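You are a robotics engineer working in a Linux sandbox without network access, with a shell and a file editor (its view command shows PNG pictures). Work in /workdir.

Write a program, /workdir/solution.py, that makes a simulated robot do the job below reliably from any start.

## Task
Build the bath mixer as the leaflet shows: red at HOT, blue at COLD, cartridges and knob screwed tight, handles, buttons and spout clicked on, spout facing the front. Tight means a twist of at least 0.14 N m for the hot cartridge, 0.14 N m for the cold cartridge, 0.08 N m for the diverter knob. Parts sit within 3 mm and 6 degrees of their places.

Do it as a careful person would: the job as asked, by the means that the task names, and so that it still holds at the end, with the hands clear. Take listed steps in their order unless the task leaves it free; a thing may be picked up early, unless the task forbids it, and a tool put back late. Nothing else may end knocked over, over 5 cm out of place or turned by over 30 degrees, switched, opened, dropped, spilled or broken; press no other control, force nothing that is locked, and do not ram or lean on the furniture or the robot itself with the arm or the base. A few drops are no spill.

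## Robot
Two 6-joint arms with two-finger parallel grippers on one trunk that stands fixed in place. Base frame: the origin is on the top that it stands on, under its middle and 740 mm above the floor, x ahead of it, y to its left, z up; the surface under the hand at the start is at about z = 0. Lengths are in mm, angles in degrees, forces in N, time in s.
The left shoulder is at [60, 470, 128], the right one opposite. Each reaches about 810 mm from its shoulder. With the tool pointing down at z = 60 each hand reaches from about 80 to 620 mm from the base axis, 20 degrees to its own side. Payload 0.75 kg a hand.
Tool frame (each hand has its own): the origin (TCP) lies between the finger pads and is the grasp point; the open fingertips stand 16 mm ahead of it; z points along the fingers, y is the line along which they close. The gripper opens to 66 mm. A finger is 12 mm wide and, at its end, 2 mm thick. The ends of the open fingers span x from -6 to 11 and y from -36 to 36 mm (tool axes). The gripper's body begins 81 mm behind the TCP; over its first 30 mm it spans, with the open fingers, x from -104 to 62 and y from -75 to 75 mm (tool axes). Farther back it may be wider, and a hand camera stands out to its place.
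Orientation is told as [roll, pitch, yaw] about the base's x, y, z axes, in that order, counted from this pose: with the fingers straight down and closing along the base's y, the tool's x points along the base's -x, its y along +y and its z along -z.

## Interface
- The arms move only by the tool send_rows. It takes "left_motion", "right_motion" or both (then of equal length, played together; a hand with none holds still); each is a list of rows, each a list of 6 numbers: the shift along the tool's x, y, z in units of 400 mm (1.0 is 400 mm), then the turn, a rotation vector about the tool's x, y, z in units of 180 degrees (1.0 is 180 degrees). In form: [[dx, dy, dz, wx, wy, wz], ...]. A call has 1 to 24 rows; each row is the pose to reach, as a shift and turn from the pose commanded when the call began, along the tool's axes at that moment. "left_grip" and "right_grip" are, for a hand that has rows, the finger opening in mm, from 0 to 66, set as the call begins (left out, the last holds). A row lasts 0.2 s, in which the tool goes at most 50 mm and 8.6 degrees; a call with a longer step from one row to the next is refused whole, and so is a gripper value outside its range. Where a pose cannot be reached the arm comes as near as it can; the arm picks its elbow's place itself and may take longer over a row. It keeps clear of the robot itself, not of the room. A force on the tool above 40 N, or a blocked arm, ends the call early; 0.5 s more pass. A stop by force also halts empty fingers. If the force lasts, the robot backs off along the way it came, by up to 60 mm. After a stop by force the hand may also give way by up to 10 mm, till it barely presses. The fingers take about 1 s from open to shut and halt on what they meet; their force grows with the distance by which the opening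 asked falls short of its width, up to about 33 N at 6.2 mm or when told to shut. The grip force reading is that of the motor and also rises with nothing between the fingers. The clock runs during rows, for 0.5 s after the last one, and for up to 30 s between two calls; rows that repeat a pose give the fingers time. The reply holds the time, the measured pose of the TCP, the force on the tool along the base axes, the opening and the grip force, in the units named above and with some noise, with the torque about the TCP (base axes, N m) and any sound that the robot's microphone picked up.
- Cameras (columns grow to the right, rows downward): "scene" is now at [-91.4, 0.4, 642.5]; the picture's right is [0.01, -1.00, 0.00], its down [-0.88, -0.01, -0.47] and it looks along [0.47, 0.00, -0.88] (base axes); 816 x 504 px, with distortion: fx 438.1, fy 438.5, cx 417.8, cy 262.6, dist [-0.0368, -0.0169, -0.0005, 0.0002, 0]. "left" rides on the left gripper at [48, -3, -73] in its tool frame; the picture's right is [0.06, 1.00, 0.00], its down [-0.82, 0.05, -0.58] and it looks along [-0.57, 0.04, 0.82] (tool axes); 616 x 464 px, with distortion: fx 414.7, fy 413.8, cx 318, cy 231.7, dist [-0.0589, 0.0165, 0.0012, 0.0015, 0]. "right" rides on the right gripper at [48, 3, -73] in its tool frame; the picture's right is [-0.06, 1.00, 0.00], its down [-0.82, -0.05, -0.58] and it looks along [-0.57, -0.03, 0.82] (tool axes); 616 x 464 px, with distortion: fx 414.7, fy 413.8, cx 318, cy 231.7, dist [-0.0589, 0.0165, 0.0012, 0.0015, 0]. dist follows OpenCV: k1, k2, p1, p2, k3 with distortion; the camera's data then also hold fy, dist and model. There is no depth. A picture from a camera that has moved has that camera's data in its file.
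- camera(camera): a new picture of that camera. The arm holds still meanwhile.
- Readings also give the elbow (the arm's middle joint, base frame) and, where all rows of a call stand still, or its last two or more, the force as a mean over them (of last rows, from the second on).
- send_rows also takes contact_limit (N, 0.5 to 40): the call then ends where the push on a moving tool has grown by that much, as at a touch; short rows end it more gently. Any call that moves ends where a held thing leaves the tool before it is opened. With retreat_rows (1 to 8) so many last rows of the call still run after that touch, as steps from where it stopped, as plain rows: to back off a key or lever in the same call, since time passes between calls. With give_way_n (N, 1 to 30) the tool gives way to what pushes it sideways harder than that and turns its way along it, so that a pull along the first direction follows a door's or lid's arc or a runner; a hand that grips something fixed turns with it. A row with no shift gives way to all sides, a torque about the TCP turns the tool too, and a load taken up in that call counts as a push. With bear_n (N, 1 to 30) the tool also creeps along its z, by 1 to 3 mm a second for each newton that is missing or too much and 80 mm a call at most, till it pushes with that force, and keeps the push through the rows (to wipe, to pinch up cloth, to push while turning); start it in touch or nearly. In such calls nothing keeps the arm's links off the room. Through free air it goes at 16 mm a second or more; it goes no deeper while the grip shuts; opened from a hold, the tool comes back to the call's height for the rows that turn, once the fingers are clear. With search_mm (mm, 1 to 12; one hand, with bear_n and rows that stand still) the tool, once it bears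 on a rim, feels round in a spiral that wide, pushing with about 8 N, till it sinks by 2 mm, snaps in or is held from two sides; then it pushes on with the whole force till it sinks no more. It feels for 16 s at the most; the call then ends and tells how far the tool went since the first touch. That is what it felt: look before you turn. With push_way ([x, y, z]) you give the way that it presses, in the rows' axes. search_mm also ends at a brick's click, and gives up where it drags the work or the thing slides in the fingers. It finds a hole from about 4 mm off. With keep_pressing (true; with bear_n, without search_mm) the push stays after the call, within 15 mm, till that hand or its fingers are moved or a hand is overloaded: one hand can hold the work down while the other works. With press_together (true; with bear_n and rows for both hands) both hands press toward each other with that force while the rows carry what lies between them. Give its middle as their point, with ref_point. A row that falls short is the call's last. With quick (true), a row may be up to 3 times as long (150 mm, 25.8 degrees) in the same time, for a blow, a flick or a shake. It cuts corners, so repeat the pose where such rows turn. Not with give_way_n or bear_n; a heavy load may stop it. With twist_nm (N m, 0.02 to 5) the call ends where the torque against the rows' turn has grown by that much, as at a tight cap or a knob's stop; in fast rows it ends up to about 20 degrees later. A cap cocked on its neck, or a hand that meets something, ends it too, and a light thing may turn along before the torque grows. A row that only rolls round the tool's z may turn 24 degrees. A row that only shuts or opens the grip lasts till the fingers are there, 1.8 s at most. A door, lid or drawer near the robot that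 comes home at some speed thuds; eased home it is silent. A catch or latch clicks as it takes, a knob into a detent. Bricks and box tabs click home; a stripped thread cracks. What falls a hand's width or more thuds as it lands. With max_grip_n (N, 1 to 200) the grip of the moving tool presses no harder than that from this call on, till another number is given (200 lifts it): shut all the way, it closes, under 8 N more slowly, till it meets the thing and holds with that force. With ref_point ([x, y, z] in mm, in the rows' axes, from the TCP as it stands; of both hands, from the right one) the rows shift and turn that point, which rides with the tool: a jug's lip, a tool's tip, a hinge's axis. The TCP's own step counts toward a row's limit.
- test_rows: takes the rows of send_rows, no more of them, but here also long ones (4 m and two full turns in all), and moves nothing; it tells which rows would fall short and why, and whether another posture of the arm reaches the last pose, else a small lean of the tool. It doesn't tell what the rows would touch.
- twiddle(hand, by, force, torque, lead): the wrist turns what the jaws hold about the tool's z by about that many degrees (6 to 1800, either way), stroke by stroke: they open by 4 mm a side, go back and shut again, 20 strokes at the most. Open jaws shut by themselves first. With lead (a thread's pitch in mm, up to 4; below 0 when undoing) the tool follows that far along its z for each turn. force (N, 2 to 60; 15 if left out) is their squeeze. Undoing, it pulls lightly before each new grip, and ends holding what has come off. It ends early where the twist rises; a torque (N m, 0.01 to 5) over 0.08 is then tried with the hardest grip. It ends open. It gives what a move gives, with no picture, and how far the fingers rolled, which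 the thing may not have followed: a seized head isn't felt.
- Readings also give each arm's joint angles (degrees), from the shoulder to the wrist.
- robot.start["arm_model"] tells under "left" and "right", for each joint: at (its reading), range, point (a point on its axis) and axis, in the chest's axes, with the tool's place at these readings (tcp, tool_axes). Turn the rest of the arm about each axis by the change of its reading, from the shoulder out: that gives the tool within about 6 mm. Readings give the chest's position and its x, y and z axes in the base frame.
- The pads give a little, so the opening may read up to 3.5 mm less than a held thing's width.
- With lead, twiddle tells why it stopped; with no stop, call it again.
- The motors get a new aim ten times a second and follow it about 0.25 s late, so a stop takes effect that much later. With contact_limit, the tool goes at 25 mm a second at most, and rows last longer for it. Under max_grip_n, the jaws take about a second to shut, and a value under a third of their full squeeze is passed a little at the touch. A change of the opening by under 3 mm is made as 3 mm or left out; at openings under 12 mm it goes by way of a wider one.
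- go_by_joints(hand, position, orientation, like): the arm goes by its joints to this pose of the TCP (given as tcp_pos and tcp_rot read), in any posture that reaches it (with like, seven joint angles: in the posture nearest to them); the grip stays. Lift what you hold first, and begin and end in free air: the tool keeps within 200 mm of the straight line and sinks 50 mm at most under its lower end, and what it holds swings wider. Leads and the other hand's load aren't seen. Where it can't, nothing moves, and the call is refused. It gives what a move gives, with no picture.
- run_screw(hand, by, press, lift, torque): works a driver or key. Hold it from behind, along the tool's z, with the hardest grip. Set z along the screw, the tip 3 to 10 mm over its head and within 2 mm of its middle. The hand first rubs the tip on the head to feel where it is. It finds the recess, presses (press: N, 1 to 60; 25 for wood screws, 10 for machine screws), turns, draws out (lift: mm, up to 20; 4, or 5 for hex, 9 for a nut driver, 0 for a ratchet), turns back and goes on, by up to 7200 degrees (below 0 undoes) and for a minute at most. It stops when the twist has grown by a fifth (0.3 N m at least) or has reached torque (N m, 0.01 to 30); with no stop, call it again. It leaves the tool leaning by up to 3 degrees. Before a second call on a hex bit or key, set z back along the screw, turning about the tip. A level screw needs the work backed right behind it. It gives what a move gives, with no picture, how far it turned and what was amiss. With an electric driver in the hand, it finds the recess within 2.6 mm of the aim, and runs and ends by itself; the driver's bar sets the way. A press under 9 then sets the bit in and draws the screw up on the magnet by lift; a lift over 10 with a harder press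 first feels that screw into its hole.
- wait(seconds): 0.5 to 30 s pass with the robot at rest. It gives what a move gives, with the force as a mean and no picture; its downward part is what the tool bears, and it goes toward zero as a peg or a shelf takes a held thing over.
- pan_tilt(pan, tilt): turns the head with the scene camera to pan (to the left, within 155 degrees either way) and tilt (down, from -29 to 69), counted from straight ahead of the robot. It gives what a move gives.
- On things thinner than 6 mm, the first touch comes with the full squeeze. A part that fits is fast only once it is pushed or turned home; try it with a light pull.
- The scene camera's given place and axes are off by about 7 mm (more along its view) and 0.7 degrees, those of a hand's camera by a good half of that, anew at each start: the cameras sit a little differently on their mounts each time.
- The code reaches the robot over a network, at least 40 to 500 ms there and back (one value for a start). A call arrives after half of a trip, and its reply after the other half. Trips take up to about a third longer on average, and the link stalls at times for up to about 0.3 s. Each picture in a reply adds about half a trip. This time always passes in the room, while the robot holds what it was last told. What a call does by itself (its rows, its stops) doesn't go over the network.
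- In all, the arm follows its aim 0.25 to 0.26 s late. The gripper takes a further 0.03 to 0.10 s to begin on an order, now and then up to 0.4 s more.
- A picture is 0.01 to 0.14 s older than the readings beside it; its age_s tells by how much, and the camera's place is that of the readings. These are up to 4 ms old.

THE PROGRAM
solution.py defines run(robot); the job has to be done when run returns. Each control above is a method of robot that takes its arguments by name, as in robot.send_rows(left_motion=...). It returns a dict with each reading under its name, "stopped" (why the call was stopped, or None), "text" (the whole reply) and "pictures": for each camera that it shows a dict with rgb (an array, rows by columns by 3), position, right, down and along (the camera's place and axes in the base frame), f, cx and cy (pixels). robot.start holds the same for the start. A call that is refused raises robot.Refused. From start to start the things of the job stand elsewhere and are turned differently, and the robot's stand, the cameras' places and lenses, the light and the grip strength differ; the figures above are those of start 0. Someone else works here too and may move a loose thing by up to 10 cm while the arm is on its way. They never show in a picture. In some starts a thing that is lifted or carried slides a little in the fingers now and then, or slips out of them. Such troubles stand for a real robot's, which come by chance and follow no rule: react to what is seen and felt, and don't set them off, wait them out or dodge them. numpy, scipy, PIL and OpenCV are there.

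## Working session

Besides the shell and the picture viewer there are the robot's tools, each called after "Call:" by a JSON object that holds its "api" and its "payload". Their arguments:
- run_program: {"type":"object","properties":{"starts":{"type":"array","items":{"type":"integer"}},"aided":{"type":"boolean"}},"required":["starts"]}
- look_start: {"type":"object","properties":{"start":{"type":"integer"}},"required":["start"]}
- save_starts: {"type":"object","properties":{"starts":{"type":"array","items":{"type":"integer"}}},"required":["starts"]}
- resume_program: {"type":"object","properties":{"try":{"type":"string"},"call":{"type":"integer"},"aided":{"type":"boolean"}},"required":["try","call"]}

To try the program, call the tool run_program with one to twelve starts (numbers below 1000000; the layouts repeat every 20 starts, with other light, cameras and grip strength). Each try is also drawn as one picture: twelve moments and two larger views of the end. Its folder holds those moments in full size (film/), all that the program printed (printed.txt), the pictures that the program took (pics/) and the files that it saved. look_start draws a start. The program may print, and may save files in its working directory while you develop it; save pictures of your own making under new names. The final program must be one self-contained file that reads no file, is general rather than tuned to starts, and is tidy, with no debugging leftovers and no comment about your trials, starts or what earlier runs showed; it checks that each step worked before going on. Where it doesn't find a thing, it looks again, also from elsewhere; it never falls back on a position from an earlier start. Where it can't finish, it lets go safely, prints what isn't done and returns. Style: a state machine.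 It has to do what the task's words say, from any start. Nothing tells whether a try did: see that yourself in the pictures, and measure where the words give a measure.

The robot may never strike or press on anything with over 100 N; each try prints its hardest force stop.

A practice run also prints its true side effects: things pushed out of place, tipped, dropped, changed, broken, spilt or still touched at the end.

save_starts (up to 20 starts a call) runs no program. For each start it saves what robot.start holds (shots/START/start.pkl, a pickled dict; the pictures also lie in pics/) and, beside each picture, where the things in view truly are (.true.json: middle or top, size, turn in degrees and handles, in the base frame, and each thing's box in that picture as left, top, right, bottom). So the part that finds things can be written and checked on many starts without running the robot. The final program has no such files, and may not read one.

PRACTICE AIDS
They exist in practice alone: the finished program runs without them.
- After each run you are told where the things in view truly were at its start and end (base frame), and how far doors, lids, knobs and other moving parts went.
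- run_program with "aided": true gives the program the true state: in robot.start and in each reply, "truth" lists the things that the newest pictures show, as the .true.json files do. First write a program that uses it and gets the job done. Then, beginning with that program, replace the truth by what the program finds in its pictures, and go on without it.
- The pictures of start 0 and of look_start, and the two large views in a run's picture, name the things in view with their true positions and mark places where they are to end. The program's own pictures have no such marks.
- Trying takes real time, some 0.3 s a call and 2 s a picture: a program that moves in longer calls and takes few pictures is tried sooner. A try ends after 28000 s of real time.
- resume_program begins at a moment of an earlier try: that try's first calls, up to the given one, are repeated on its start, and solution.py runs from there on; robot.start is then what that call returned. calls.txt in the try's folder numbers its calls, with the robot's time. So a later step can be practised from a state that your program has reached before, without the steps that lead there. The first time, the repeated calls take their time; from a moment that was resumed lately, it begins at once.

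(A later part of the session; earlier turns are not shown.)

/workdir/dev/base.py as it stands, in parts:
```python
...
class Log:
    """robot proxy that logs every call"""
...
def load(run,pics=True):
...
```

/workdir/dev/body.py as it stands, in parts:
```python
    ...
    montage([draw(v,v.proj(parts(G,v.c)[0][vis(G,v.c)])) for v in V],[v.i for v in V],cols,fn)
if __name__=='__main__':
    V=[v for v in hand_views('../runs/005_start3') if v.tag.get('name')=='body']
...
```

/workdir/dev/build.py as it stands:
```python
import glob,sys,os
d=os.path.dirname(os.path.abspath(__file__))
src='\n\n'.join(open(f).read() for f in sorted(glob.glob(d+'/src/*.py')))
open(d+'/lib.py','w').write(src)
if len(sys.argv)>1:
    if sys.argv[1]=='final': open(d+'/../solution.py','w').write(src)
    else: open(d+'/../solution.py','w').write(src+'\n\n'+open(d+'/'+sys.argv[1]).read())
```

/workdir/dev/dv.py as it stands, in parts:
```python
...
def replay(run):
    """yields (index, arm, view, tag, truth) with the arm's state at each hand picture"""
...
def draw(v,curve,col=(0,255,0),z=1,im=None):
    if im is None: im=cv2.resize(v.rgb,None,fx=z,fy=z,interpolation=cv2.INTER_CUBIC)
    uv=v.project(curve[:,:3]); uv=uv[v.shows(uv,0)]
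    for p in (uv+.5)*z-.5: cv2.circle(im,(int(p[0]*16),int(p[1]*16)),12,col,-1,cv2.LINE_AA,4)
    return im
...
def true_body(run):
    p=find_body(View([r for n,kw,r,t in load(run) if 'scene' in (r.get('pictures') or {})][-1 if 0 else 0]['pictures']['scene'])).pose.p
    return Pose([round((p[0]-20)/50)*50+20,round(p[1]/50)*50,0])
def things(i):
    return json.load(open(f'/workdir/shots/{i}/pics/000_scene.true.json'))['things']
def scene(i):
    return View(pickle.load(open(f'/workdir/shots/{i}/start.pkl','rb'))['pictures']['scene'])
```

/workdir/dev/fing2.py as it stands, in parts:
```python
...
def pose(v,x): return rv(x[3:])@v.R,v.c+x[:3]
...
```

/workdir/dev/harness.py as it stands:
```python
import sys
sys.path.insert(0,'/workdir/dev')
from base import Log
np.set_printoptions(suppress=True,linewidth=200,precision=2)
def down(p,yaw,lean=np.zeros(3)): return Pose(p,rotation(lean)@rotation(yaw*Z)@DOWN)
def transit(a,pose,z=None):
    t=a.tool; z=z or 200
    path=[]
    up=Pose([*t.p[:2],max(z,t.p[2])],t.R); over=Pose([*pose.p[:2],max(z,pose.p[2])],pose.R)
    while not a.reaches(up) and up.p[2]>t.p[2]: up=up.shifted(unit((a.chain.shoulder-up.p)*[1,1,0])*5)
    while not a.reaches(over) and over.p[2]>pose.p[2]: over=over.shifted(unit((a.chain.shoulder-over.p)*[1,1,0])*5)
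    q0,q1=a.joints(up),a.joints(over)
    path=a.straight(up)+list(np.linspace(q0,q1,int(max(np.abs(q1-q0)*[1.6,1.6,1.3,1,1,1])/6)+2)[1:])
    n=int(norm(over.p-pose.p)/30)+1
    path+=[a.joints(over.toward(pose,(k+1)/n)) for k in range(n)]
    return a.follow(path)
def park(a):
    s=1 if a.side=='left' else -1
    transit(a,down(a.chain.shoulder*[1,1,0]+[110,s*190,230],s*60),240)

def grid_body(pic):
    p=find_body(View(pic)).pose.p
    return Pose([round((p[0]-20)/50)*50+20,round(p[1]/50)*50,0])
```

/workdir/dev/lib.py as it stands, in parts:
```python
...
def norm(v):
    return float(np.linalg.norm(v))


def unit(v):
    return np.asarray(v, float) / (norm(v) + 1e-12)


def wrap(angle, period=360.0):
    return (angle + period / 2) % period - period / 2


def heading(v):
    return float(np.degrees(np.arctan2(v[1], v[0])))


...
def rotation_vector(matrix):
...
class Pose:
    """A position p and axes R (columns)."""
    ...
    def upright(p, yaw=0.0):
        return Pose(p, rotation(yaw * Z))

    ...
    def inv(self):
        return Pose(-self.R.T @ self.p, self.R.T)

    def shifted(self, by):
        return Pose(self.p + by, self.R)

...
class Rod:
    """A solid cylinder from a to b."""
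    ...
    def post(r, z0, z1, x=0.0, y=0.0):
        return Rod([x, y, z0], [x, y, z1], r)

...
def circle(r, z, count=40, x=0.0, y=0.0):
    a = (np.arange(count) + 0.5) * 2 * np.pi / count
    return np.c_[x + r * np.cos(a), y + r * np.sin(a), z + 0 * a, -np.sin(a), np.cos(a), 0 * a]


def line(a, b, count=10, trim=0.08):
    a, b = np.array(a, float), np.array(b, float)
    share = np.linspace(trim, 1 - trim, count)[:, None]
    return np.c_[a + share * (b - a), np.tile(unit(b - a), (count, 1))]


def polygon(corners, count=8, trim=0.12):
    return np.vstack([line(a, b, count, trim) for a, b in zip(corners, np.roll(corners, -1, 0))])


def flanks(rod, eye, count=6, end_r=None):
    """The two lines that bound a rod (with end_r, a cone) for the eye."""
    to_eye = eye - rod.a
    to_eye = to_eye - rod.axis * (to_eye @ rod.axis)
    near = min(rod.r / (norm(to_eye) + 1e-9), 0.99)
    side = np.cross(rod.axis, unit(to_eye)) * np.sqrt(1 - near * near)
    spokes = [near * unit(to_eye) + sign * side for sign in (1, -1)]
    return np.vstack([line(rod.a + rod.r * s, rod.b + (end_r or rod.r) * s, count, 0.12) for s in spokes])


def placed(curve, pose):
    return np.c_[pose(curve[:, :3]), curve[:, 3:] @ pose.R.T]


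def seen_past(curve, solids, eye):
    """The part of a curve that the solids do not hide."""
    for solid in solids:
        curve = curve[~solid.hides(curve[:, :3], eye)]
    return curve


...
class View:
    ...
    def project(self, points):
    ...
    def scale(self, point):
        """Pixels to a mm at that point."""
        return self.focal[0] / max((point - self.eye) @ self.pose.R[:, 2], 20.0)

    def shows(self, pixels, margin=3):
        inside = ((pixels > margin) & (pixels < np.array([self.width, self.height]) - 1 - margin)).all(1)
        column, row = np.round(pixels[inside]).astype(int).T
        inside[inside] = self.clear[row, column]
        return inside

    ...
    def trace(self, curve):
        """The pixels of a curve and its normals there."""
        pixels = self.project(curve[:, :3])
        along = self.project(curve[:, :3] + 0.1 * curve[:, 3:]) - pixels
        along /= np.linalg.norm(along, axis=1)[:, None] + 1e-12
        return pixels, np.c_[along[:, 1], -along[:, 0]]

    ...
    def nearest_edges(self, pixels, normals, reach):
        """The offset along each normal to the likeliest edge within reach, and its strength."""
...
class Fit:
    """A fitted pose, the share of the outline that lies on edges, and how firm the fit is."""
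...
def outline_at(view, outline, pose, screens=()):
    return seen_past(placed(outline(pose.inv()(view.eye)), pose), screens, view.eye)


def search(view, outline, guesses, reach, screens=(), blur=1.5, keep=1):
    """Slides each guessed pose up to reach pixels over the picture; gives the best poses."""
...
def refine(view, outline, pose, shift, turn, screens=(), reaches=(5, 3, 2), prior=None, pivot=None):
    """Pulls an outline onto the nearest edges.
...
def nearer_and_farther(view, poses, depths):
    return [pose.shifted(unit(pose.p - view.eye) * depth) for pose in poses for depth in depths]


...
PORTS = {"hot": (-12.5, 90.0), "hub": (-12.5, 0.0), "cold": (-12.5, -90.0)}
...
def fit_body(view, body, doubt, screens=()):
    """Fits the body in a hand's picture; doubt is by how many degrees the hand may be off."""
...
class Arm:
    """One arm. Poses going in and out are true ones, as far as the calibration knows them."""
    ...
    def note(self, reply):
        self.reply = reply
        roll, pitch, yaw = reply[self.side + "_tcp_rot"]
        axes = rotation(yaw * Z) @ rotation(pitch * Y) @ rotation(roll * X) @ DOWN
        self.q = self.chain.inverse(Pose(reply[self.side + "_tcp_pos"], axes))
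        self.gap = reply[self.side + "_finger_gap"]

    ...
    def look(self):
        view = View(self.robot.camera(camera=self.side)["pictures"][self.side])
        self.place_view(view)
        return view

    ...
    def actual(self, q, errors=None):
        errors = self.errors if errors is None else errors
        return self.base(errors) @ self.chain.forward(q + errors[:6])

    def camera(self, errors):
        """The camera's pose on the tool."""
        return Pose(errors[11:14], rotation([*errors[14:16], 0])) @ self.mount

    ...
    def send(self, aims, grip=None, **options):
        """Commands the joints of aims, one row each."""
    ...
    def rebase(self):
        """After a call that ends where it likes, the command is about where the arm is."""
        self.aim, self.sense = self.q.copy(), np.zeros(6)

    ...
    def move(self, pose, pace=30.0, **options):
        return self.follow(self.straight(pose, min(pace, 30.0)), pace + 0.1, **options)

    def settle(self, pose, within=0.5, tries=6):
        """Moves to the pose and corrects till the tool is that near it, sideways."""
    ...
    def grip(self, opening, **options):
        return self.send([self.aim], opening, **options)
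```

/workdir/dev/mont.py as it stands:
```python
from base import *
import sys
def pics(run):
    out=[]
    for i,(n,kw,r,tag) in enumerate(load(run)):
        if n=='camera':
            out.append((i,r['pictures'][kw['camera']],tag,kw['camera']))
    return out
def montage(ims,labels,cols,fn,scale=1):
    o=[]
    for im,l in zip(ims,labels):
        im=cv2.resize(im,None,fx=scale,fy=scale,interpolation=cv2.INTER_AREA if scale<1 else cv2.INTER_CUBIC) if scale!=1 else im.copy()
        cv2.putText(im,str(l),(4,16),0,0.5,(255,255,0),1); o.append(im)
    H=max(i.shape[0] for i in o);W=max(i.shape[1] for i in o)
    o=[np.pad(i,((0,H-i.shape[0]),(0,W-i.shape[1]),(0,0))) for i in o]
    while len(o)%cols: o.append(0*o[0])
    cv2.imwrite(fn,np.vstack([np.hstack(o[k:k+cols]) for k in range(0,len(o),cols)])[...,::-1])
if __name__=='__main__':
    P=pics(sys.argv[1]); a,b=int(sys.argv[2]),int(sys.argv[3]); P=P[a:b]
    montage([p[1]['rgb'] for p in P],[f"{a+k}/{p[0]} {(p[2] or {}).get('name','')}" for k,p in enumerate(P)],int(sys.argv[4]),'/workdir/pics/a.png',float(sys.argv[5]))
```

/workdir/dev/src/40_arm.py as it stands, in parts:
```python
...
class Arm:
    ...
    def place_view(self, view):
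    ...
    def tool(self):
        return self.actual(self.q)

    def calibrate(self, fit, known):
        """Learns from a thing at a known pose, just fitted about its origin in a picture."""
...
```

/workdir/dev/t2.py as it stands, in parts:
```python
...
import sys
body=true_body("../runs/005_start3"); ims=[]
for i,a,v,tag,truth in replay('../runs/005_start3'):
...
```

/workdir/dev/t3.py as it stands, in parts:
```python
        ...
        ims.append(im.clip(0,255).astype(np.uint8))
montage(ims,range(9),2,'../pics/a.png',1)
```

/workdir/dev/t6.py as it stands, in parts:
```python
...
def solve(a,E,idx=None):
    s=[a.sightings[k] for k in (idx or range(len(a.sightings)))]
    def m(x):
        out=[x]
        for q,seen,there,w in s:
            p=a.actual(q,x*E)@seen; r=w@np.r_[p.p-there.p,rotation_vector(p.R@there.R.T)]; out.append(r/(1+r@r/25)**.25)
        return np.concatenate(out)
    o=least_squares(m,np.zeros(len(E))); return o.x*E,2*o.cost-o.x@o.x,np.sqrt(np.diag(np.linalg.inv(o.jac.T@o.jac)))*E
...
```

```bash
cd /workdir/dev; cat > shapes0.py <<'E'
from dv import *
def prism(n,r,z,turn=0):
    a=np.radians(turn+np.arange(n)*360/n); return np.c_[r*np.cos(a),r*np.sin(a),z+0*a]
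def seat(P,eye):
    s=[Rod.post(P['r']-.1,0,12)]
    return seen_past(np.vstack([circle(P['r'],12,32),circle(P['r'],P['z0'],32),circle(P['hole'],12,16),flanks(Rod.post(P['r'],0,12),eye,3)]),s,eye)
def shroud(P,eye):
    s=[Rod.post(20.4,0,28)]
    return seen_past(np.vstack([circle(P['r'],28,48),circle(P['hole'],28,20),circle(21,P['z0'],32),circle(21,P['zg'],32),flanks(Rod.post(21,0,28),eye,4)]),s,eye)
def collar(P,eye):
    s=[Rod.post(19,0,11)]
    return np.vstack([seen_past(np.vstack([circle(P['r'],P['zt'],48),circle(19.5,P['z0'],32),circle(P['rc'],11,24)]),s,eye),circle(P['rb'],P['zb'],24)])
def cartridge(P,eye):
    top=prism(6,P['R'],P['zh'],P['turn']); bot=prism(6,P['R'],P['zf'],P['turn'])
    s=[Rod.post(P['R']*.86,P['zf'],P['zh']),Rod.post(P['rs']-.1,P['zh'],57),Rod.post(P['rf']-.1,12,P['zf'])]
    c=[polygon(top,6),polygon(bot,4),circle(P['rf'],P['z0'],32),flanks(Rod.post(P['rs'],P['zh'],56),eye,8),circle(P['rt'],58,12),circle(P['rs'],P['zh'],12)]+[line(a,b,3,.2) for a,b in zip(top,bot)]
    return seen_past(np.vstack(c),s,eye)
def handle(P,eye):
    arms=[Rod([P['r']*np.cos(a),P['r']*np.sin(a),P['za']],[P['L']*np.cos(a),P['L']*np.sin(a),P['za']],P['ra']) for a in np.arange(4)*np.pi/2]
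    s=[Rod.post(P['r']-.1,0,27)]+arms
    c=[circle(P['r'],27,40),circle(P['rc'],27,20),circle(P['rr'],P['z0'],32),circle(P['rr'],P['z1'],32)]+[flanks(a,eye,5,P['rb']) for a in arms]
    return seen_past(np.vstack(c),s,eye)
def button(P,eye):
    s=[Rod.post(10,7,16)]
    return seen_past(np.vstack([circle(P['r'],P['zc'],32),circle(P['rt'],17,32),circle(P['r'],P['z0'],32),flanks(Rod.post(P['r'],7,15),eye,3)]),s,eye)
def knob(P,eye):
    s=[Rod.post(13,P['z0'],P['zc'])]
    return seen_past(np.vstack([polygon(prism(12,P['R'],P['zc'],P['turn']),3,.2),polygon(prism(12,P['Rt'],29,P['turn']),3,.2),polygon(prism(12,P['R'],P['z0'],P['turn']),3,.2)]),s,eye)
M={'valve seat':(seat,dict(r=9.75,hole=5,z0=0)),'valve shroud':(shroud,dict(r=20.7,hole=4.6,z0=0.2,zg=22)),
'spout collar':(collar,dict(r=19.3,zt=10.7,z0=.3,rc=12,rb=10.5,zb=9.5)),
'cartridge':(cartridge,dict(R=13.8,zh=30,zf=16.5,rf=13.5,z0=12,rs=3.6,rt=2.6,turn=0)),
'cross handle':(handle,dict(r=10.8,rc=5.3,rr=11.6,z0=.5,z1=6,za=20.5,L=26,ra=3.6,rb=5.2)),
'index button':(button,dict(r=10.5,zc=15.5,rt=9,z0=7)),'diverter knob':(knob,dict(R=14,Rt=12,zc=27,z0=12,turn=0))}
def adjust(fn,P,items,fixed=(),show=None,tilt=1.0):
    """items: (view,pose); bundle adjust shape and poses"""
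    keys=[k for k in P if k not in fixed]; P0=dict(P); poses=[p for v,p in items]
    for reach in (5,4,3,2,2):
        H=np.eye(len(keys))/1.5**2; g=np.array([(P[k]-P0[k])/1.5**2 for k in keys])
        for j,(v,p0) in enumerate(items):
            f=refine(v,lambda e:fn(P,e),poses[j],20,(tilt,tilt,5),reaches=(reach,),prior=p0); p=poses[j]=f.pose
            eye=p.inv()(v.eye); c=placed(fn(P,eye),p); uv,n=v.trace(c); ok=v.shows(uv); d,s=v.nearest_edges(uv,n,reach)
            w=ok*(s>2)*s/(s+3)/(1+(d/(reach/4))**2); J=[]
            for k in keys:
                c2=placed(fn({**P,k:P[k]+1e-4},eye),p); J.append(((v.project(c2[:,:3])-uv)*n).sum(1)/1e-4 if len(c2)==len(c) else 0*d)
            J=np.array(J).T; sl=np.stack([((v.project(c[:,:3]+.01*a)-uv)*n).sum(1)/.01 for a in(X,Y,Z)],1); K=np.c_[sl,np.radians(np.cross(c[:,:3]-p.p,sl))]
            A=K.T@(K*w[:,None])+np.diag(1/np.array([20,20,20,tilt,tilt,5])**2); B=J.T@(K*w[:,None])
            H+=J.T@(J*w[:,None])-B@np.linalg.solve(A,B.T); g+=J.T@(-d*w)
        for k,x in zip(keys,np.linalg.solve(H,g)): P[k]-=x
    print({k:f'{P[k]:.2f}~{s:.2f}' for k,s in zip(keys,np.sqrt(np.diag(np.linalg.inv(H))))})
    ims=[]
    for (v,p0),p in zip(items,poses):
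        f=refine(v,lambda e:fn(P,e),p,20,(tilt,tilt,5),reaches=(2,),prior=p0); c=outline_at(v,lambda e:fn(P,e),f.pose)
        m=np.round(v.project(c[:,:3]).mean(0)).astype(int); im=np.pad(draw(v,c,z=2),((200,200),(200,200),(0,0)))[2*m[1]:2*m[1]+400,2*m[0]:2*m[0]+400]
        cv2.putText(im,f'{f.support:.2f} {f.pose.p-p0.p} {f.pose.tilt:.1f}',(2,390),0,.5,(255,255,0)); ims.append(im)
    return ims
if __name__=='__main__':
    import collections
    T=things(3); I=collections.defaultdict(list)
    for i,a,v,tag,tr in replay('../runs/005_start3'):
        nm=tag.get('name') or ''; k=[k for k in M if k in nm]
        if not k: continue
        k=k[0]; t=min([t for t in T if t['name']==nm],key=lambda t:norm(np.subtract(t['centre'],a.tool.p))); p=Pose.upright([*t['centre'][:2],t['foot_top_z'][0]],t['yaw'])
        fn,P=M[k]; o=lambda e:fn(P,e)
        yaws={'cartridge':range(0,60,10),'diverter knob':range(0,30,10)}.get(k,[0])
        g=search(v,o,nearer_and_farther(v,[p@Pose.upright([0,0,0],y) for y in yaws],range(-16,17,4)),70)[0]
        I[k].append((v,g))
    ims=[]
    for k,it in I.items():
        print(k); ims+=adjust(*M[k],it,fixed={'valve seat':['r'],'valve shroud':[],'spout collar':['r'],'cartridge':['turn','z0'],'cross handle':['L'],'index button':['r'],'diverter knob':['turn','R']}[k],tilt=3)
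    montage(ims,['']*99,8,'../pics/a.png',.6)
E
python3 shapes0.py
```

```text
valve seat
{'hole': '4.89~0.06', 'z0': '0.43~0.21'}
valve shroud
{'r': '20.69~0.08', 'hole': '5.14~0.06', 'z0': '0.76~0.31', 'zg': '22.15~0.20'}
cross handle
{'r': '12.13~0.53', 'rc': '5.56~0.28', 'rr': '13.03~0.57', 'z0': '3.33~0.98', 'z1': '8.97~0.85', 'za': '21.22~0.31', 'ra': '3.01~0.17', 'rb': '4.85~0.12'}
cartridge
{'R': '15.86~0.39', 'zh': '29.32~0.41', 'zf': '16.56~0.52', 'rf': '15.12~0.41', 'rs': '4.48~0.28', 'rt': '3.42~0.13'}
index button
{'zc': '15.53~0.12', 'rt': '9.01~0.04', 'z0': '7.02~0.20'}
spout collar
{'zt': '10.51~0.09', 'z0': '0.32~0.16', 'rc': '12.14~0.04', 'rb': '10.64~0.04', 'zb': '9.43~0.11'}
diverter knob
{'Rt': '11.40~0.09', 'zc': '24.27~0.22', 'z0': '12.89~0.60'}
```

View /workdir/pics/a.png

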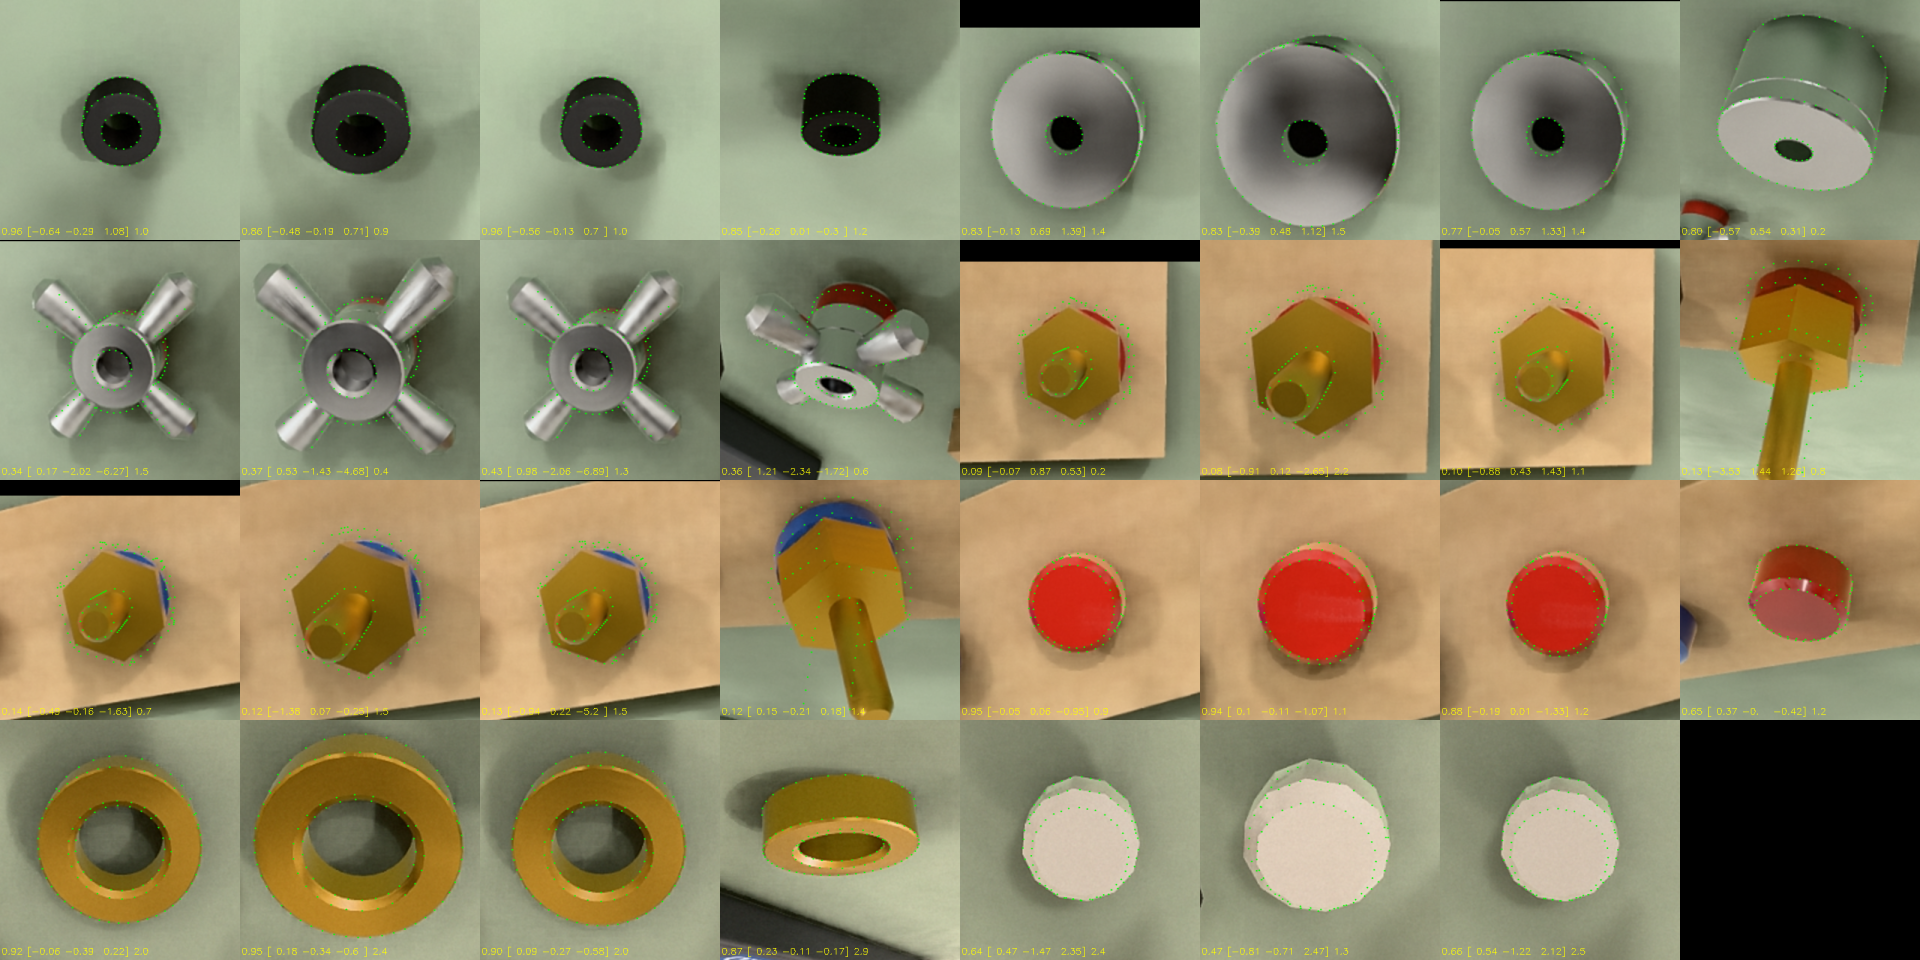

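```bash
cd /workdir/dev; cat >> dv.py <<'E'
def ortho(v,origin,ex,ey,x0,x1,y0,y1,s=9,gamma=.8):
    xs=np.arange(x0*s,x1*s)/s; ys=np.arange(y1*s,y0*s,-1)/s
    P=origin+xs[None,:,None]*ex+ys[:,None,None]*ey
    im=cv2.remap(((v.rgb/255.)**gamma*255).astype(np.uint8),v.project(P).astype(np.float32),None,cv2.INTER_CUBIC)
    step=5 if s>5 else 10
    for x in range(x0,x1):
        for y in range(y0,y1):
            if x%step==0 and y%step==0: cv2.drawMarker(im,(int((x-x0)*s),int((y1-y)*s)),(0,0,255) if x%(2*step) or y%(2*step) else (255,0,255),cv2.MARKER_CROSS,5)
            if x==x0 and y%(2*step)==0: cv2.putText(im,str(y),(0,int((y1-y)*s)+4),0,.4,(0,0,0))
            if y==y0 and x%(2*step)==0: cv2.putText(im,str(x),(int((x-x0)*s)-6,im.shape[0]-2),0,.4,(0,0,0))
    return im
E
cat > t8.py <<'E'
from shapes0 import *
M['valve shroud'][1].update(hole=5.1,z0=.5)
T=things(3); body=true_body('../runs/005_start3'); V=[]
def tp(nm,a):
    t=min([t for t in T if t['name']==nm],key=lambda t:norm(np.subtract(t['centre'],a.tool.p))); return Pose.upright([*t['centre'][:2],t['foot_top_z'][0]],t['yaw'])
for i,a,v,tag,tr in replay('../runs/005_start3'):
    nm=tag.get('name') or ''; V.append((i,a,v,nm,a.q.copy()))
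    k=[k for k in ('valve seat','valve shroud','index button','spout collar') if k in nm]
    if k:
        fn,P=M[k[0]]; o=lambda e:fn(P,e); p=tp(nm,a)
        f=refine(v,o,search(v,o,nearer_and_farther(v,[p],range(-16,17,4)),70)[0],20,(3,3,.1)); a.calibrate(f,p)
    if nm=='body' and i!=121: a.calibrate(fit_body(v,body,4),body)
ims=[]; keep={}
for i,a,v,nm,q in V:
    a.q=q; a.place_view(v)
    if nm and nm not in('fingers','body'): keep[i]=(v,nm,tp(nm if nm!='spout' else 'bath spout',a))
pickle.dump(keep,open('v005.pkl','wb'))
for i in (45,55,63):
    v,nm,p=keep[i]; d=unit((p.p-v.eye)*[1,1,0]); ims.append(ortho(v,p.p,np.cross(d,Z),Z,-32,32,-5,65)); print(i,v.eye-p.p)
for i,z in ((41,27),(41,21),(51,27)):
    v,nm,p=keep[i]; ims.append(ortho(v,p.p+z*Z,p.R[:,0],p.R[:,1],-32,32,-32,32))
montage(ims,['']*9,3,'../pics/a.png',1)
E
python3 t8.py
```

```text
45 [-73.96  87.68  87.79]
55 [-99.31  22.65  81.66]
63 [-86.17  40.46  96.01]
```

View /workdir/pics/a.png

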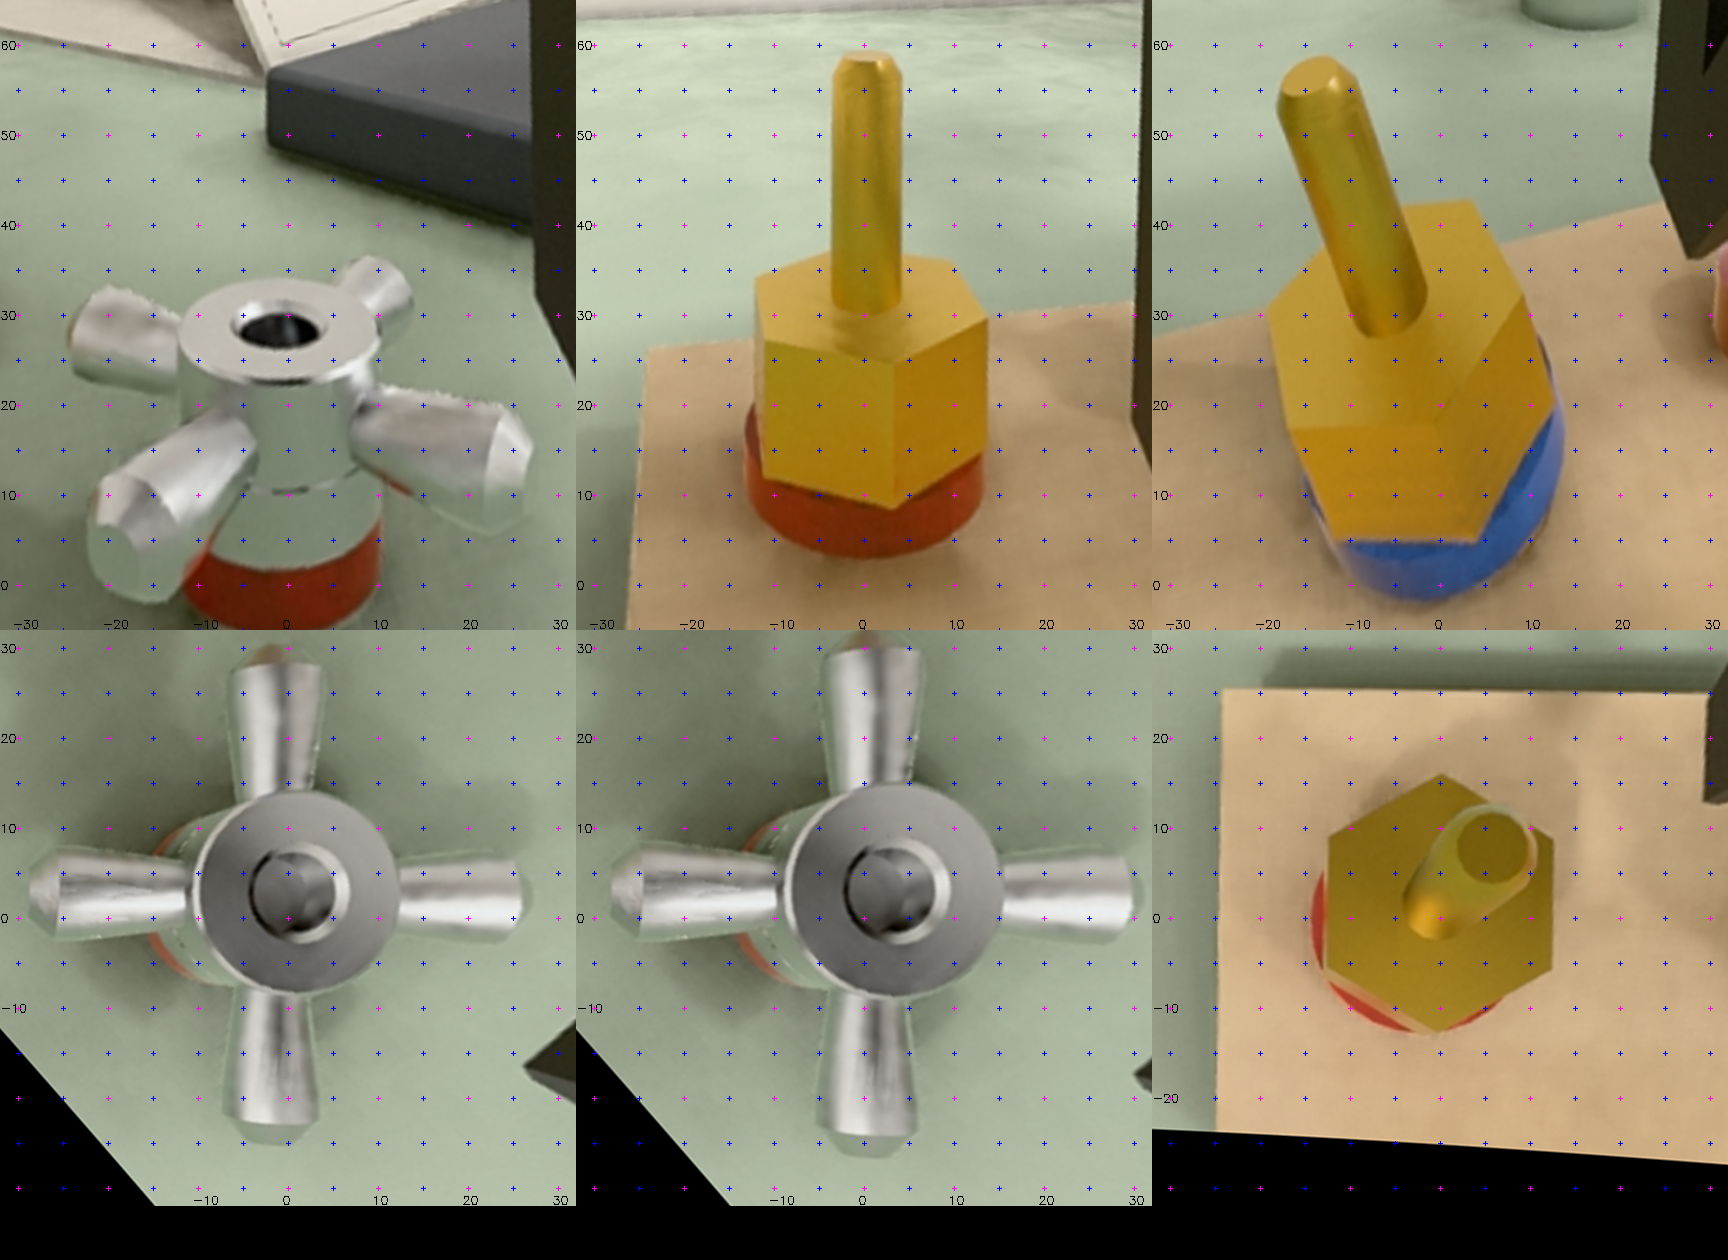

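```bash
cd /workdir/dev; cat > t9.py <<'E'
from shapes0 import *
K=pickle.load(open('v005.pkl','rb'))
M['cartridge'][1].update(R=13.85,zh=31.5,zf=17,rf=13.4,rs=3.9,rt=2.8,turn=30)
M['cross handle'][1].update(r=10.9,rc=5.5,rr=11.2,z0=1,z1=7,za=20.5,ra=3.8,rb=5.3)
M['diverter knob'][1].update(Rt=13,zc=28,z0=12)
ims=[]
for k,idx,fixed in (('cartridge',(49,51,53,55,57,59,61),['turn','z0','R']),('cross handle',(39,41,43,45),['L','r']),('diverter knob',(87,89,91),['turn','R'])):
    fn,P=M[k]; it=[]
    for i in idx:
        v,nm,p=K[i]; it.append((v,search(v,lambda e:fn(P,e),nearer_and_farther(v,[p@Pose.upright([0,0,0],y) for y in ((0,7,15,22) if 'knob' in k else (0,))],(-2,0,2)),20)[0]))
    ims+=adjust(fn,P,it,fixed,tilt=.5)
montage(ims,['']*99,7,'../pics/a.png',.65)
ims=[]
for i in (101,99):
    v,nm,p=K[i]; ims.append(ortho(v,p.p*[1,1,0],p.R[:,1],Z,-75,75,-5,130,5))
v,nm,p=K[95]; ims.append(ortho(v,p.p*[1,1,0]+24*Z,p.R[:,0],p.R[:,1],-50,50,-70,70,5))
montage(ims,['']*99,3,'../pics/b.png',.9)
E
python3 t9.py
```

```text
{'zh': '31.05~0.11', 'zf': '17.15~0.18', 'rf': '13.24~0.06', 'rs': '4.02~0.03', 'rt': '2.80~0.03'}
{'rc': '5.50~0.05', 'rr': '11.60~0.08', 'z0': '1.36~0.33', 'z1': '8.11~0.26', 'za': '19.60~0.15', 'ra': '3.61~0.09', 'rb': '5.27~0.10'}
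{'Rt': '14.01~0.04', 'zc': '28.98~0.13', 'z0': '17.87~0.31'}
```

View /workdir/pics/a.png

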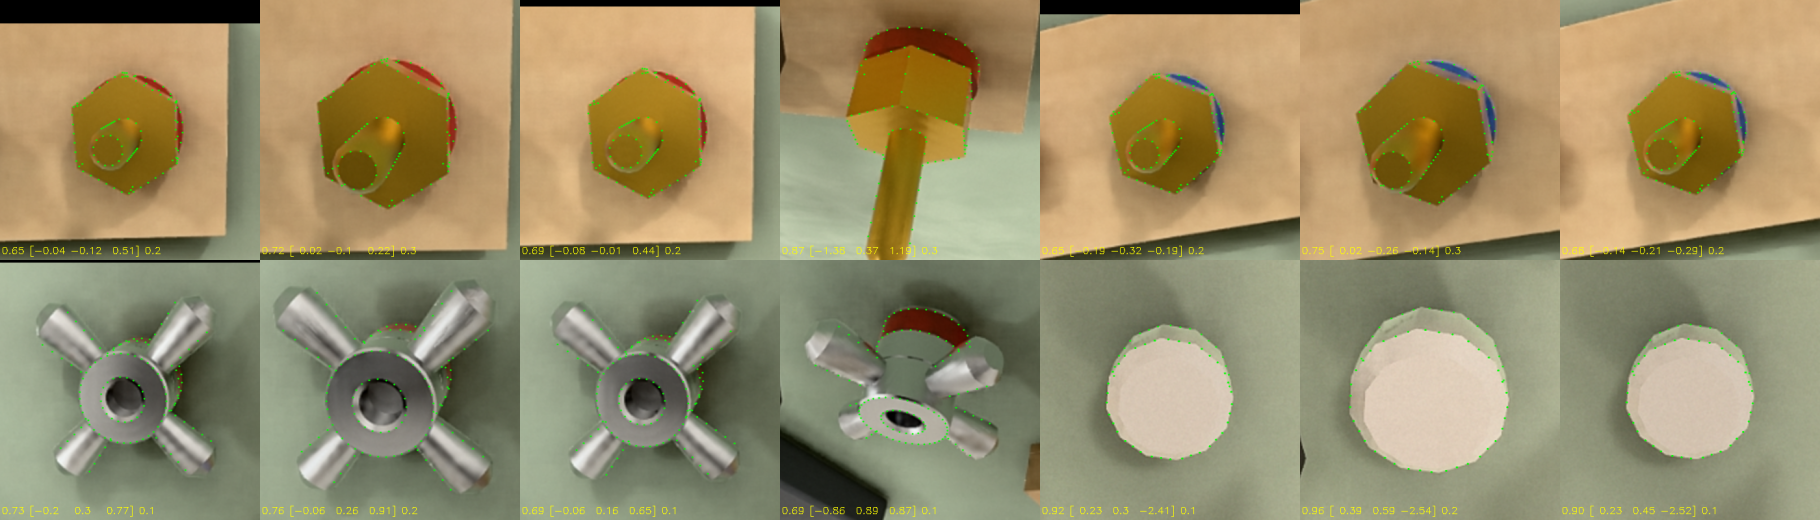

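View /workdir/pics/b.png

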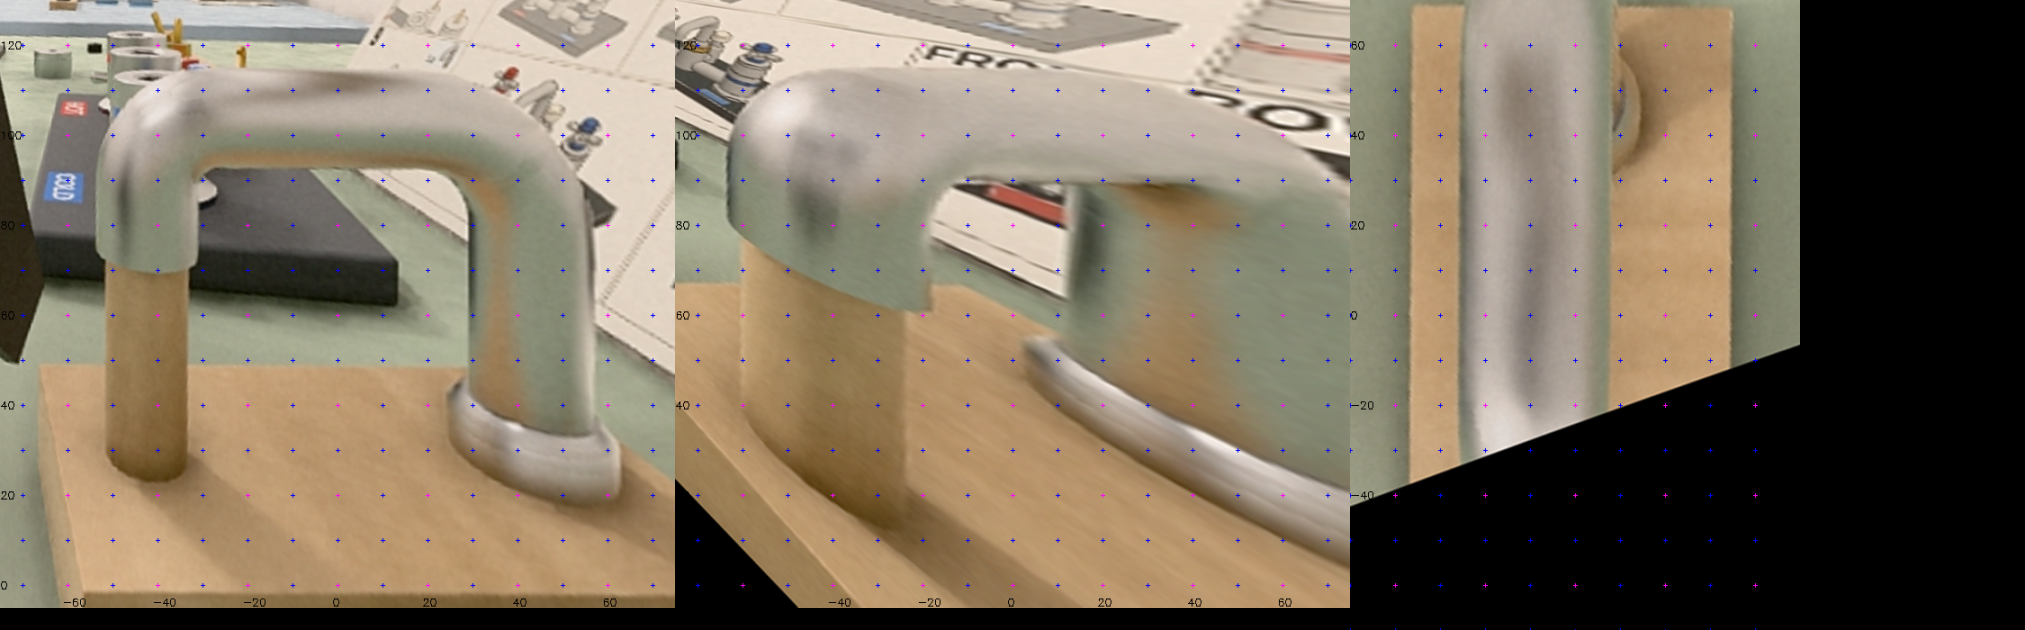

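```bash
cd /workdir/dev
python3 - <<'E'
s=open('src/10_geometry.py').read()
s=s.replace('''def flanks(''','''def corners(count, r, z, turn=0.0):
    a = np.radians(turn + np.arange(count) * 360 / count)
    return np.c_[r * np.cos(a), r * np.sin(a), z + 0 * a]


def flanks(''').replace('''def polygon(corners, count=8, trim=0.12):
    return np.vstack([line(a, b, count, trim) for a, b in zip(corners, np.roll(corners, -1, 0))])''','''def polygon(points, count=8, trim=0.12):
    return np.vstack([line(a, b, count, trim) for a, b in zip(points, np.roll(points, -1, 0))])''')
open('src/10_geometry.py','w').write(s)
E
cat > src/35_parts.py <<'E'
# ---------------------------------------------------------------- the loose parts
# A part's frame lies at the foot of its axis, with z up as it is mounted.

@dataclass(eq=False)
class Shape:
    """What a part looks like and how it is held."""
    name: str
    height: float
    radius: float
    solids: list
    edges: list                 # curves that are fixed on the part
    rounds: list                # rods, with their end radius, whose flanks show
    paints: list                # paints with the points that have them
    period: float = 0.0         # turned by this angle it looks the same; 0 if it is round
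    width: float = 0.0          # between the jaws
    tips: float = 0.0           # how high on it the fingertips are
    jaws: float = 0.0           # the tool's yaw on it, give or take the period

    def outline(self, eye):
        curves = self.edges + [flanks(rod, eye, max(3, int(rod.length / 4)), end_r) for rod, end_r in self.rounds]
        return seen_past(np.vstack(curves), self.solids, eye)

    def at(self, pose):
        return [solid.at(pose) for solid in self.solids]

    def yaws(self, step):
        return np.arange(0, self.period or 1, step)


def spokes(points):
    return [(Rod(a * [0.42, 0.42, 1], a, 3.6), 5.25) for a in points]


SEAT = Shape("valve seat", 12, 10, [Rod.post(9.65, 0, 12)],
             [circle(9.75, 12, 32), circle(9.75, 0.4, 32), circle(4.9, 12, 16)],
             [(Rod.post(9.75, 0, 12), None)],
             [("black", corners(8, 6.5, 12))], width=19.5, tips=6)
SHROUD = Shape("shroud", 28, 21, [Rod.post(20.4, 0, 28)],
               [circle(20.7, 28, 48), circle(5.1, 28, 20), circle(21, 0.5, 24), circle(21, 22.1, 24)],
               [(Rod.post(21, 0, 28), None)],
               [("chrome", np.vstack([corners(8, 11, 28), corners(12, 17, 28)]))], width=42, tips=12)
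COLLAR = Shape("collar", 11, 19.5, [Rod(a, a + 11 * Z, 4.2) for a in corners(20, 15, 0)],
               [circle(19.3, 10.5, 48), circle(19.5, 0.3, 32), circle(12.1, 11, 24), circle(10.6, 9.5, 24)], [],
               [("brass", corners(12, 15.5, 11))], width=39, tips=3)
KNOB = Shape("diverter knob", 29, 14, [Rod.post(13.1, 18, 29), Rod.post(7, 0, 18)],
             [polygon(corners(12, 13.75, 29), 3, 0.2), polygon(corners(12, 13.75, 18), 3, 0.2)], [],
             [("white", np.vstack([corners(4, 3, 29), corners(8, 9, 29)]))], 30, 27, 19, 15)
CARTRIDGES, HANDLES, BUTTONS = {}, {}, {}
for port, colour in (("hot", "red"), ("cold", "blue")):
    CARTRIDGES[port] = Shape(
        f"{port} cartridge", 58, 14, [Rod.post(11.9, 17, 31), Rod.post(3.9, 31, 57), Rod.post(13.1, 12, 17)],
        [polygon(corners(6, 13.85, 31, 30), 7), polygon(corners(6, 13.85, 17.1, 30), 4),
         circle(13.25, 12, 32), circle(2.8, 58, 8)]
        + [line(a, a + 14 * Z, 2, 0.3) for a in corners(6, 13.85, 17, 30)],
        [(Rod.post(4, 31, 56), None)],
        [("brass", corners(8, 8.5, 31)), (colour, corners(24, 13.3, 14))], 60, 24, 20, 30)
    HANDLES[port] = Shape(
        f"{port} handle", 27, 29,
        [Rod.post(10.8, 0, 27)] + [Rod(rod.a, rod.b * [1.1, 1.1, 1], 3.6) for rod, _ in spokes(corners(4, 26, 19.6))],
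        [circle(10.9, 27, 40), circle(5.5, 27, 20), circle(11.5, 1.3, 24), circle(11.5, 8, 24)],
        spokes(corners(4, 26, 19.6)),
        [("chrome", np.vstack([corners(4, r, 23.5) for r in (15, 19, 23)] + [corners(4, 8.3, 27, 45)])),
         (colour, corners(24, 11.5, 4.5))], 90, 22, 12, 45)
    BUTTONS[port] = Shape(
        f"{port} button", 17, 10.5, [Rod.post(10, 7, 16)],
        [circle(10.5, 15.5, 32), circle(9, 17, 16), circle(10.5, 7, 32)], [(Rod.post(10.5, 7, 15.5), None)],
        [(colour, np.vstack([corners(3, 2, 17), corners(6, 6, 17)]))], width=21, tips=9)


def fit_part(view, shape, guesses, reach, shift=6.0, turn=(0.7, 0.7, 8), screens=(), keep=2):
    """The best fit of a part near the guessed poses; reach is in mm."""
    pixels = np.clip(reach * view.scale(guesses[0].p), 4, 90)
    fits = [refine(view, shape.outline, guess, shift, turn, screens, (4, 3, 2))
            for guess in search(view, shape.outline, guesses, pixels, screens, keep=keep)]
    return max(fits, key=lambda fit: fit.support, default=Fit(guesses[0]))
E
cat > e2.py <<'E'
exec(open('/workdir/dev/harness.py').read())
def say(a,label=''):
    r=a.reply; h=a.side
    extra=[l for l in r['text'].split('\n') if not l.startswith(('left_','right_','time_s','chest','head'))]
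    print(' ',label,'t',r['time_s'],a.tool.p.round(1),'lag',(a.actual(a.aim).p-a.tool.p).round(1),'gap',a.gap,r[h+'_gripper_force'],'F',r[h+'_wrist_force'],r['stopped'] or '',' '.join(extra))
def natural(a,p,shape=None,yaw=0):
    n=heading(p-a.chain.shoulder)
    return n+wrap(yaw+shape.jaws-n,shape.period) if shape and shape.period else n
def snap(robot,a,name):
    robot.tag=dict(name=name); v=a.look(); robot.tag=None; return v
def calib(robot,a,body):
    S=a.chain.shoulder; d=unit((body.p-S)*[1,1,0]); y=heading(d); r=min(norm((body.p-S)[:2])-70,460)
    for k,(rr,z,dy) in enumerate(((r,180,0),(r-130,150,15))):
        transit(a,down(S*[1,1,0]+d*rr+z*Z,y+dy),180); f=fit_body(snap(robot,a,'body'),body,5 if k==0 else 2); a.calibrate(f,body)
def pick(robot,a,shape,pose,x=0.,force=200):
    for k,above in enumerate((60,10)):
        yaw=natural(a,pose.p,shape,pose.yaw); g=down(pose.p+Z*(shape.tips+16),yaw); g=g@Pose([-x,0,0])
        h=g.shifted(Z*(shape.height-shape.tips+above))
        if k==0: a.grip(min(66,shape.width+22)); transit(a,h,150)
        else: a.move(h)
        v=snap(robot,a,shape.name)
        f=fit_part(v,shape,nearer_and_farther(v,[pose@Pose.upright([0,0,0],y) for y in (shape.yaws(7.5) if k==0 else [0])],(-4,0,4)),15 if k==0 else 4)
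        print(' fit',shape.name,(f.pose.p-pose.p).round(1),round(f.pose.yaw),round(f.support,2)); pose=Pose.upright(f.pose.p,f.pose.yaw)
    g=down(pose.p+Z*(shape.tips+16),natural(a,pose.p,shape,pose.yaw))@Pose([-x,0,0])
    a.move(g.shifted(3*Z),15); a.settle(g,0.8,3); say(a,'at')
    a.grip(0,max_grip_n=force); a.send([a.aim]*3); say(a,'shut')
    held=a.tool.inv()@pose; held.p[1]=0
    a.move(a.tool.shifted(40*Z),15); say(a,'lifted')
    return inhand(robot,a,shape,held)[0]
def inhand(robot,a,shape,held):
    v=snap(robot,a,'held '+shape.name); f=fit_part(v,shape,[a.tool@held],3,2,2)
    h=a.tool.inv()@f.pose; print(' held',h.p.round(1),'was',held.p.round(1),rotation_vector(h.R@held.R.T).round(1),round(f.support,2),f.count)
    return h,v
def over(robot,a,shape,held,body,at,z,yaw=None):
    p=body([*at,z]); y=natural(a,p)
    py=(down(p,y)@held).yaw
    if yaw is not None: py+=wrap(yaw-py,shape.period)
    goal=lambda b,dz:Pose.upright(b([*at,z+dz]),py)@held.inv()
    transit(a,goal(body,10),180)
    held,v=inhand(robot,a,shape,held)
    f=fit_body(v,body,1,shape.at(a.tool@held)); b=refine(v,body_outline,f.pose,3,.3,shape.at(a.tool@held),(2,),body)
    print(' body',(b.pose([*at,z])-p).round(1),round(b.support,2),b.count)
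    b=Pose.upright(b.pose([*at,z])-[*at,z]); a.settle(goal(b,4),.6); say(a,'over'); print(' miss',((a.tool@held).p-b([*at,z])).round(1))
    return lambda dz:goal(b,dz),held
def truth(robot,name):
    print(' TRUTH',[(t['centre'],t['tilt'],t['yaw']) for t in robot.camera(camera='scene')['truth'] if t['name']==name])
def run(robot):
    robot=Log(robot); arms={h:Arm(robot,h) for h in('left','right')}
    for a in arms.values(): park(a)
    r=robot.camera(camera='scene'); body=grid_body(r['pictures']['scene']); T=r['truth']
    def tp(n,k=0): t=[t for t in T if t['name']==n][k]; return Pose.upright([*t['centre'][:2],t['foot_top_z'][0]],t['yaw'])
    a=arms['left']; calib(robot,a,body); at=PORTS['hot']
    held=pick(robot,a,SEAT,tp('valve seat'),3,10)
    goal,held=over(robot,a,SEAT,held,body,at,78)
    for dz in (-1,-5): a.move(goal(dz),5); say(a,dz)
    snap(robot,a,'in'); a.grip(34); say(a,'open'); a.move(a.tool.shifted(25*Z)); snap(robot,a,'after')
    a.move(a.tool@Pose([-40,0,-20])); snap(robot,a,'after'); truth(robot,'valve seat')
    C=CARTRIDGES['hot']; held=pick(robot,a,C,tp('hot cartridge'))
    goal,held=over(robot,a,C,held,body,at,78)
    for dz in (-2,-5,-8,-11): a.move(goal(dz),5); say(a,dz)
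    inhand(robot,a,C,held); truth(robot,'hot cartridge')
    for k in range(3):
        a.note(robot.twiddle(hand='left',by=360,torque=.2,lead=2)); a.rebase(); say(a,'twiddle'); print([k for k in a.reply if not k.startswith(('left_','right_'))])
        snap(robot,a,'twiddled'); truth(robot,'hot cartridge')
    a.move(a.tool.shifted(50*Z)); snap(robot,a,'after')
E
python3 build.py e2.py
```

```text
(no output)
```

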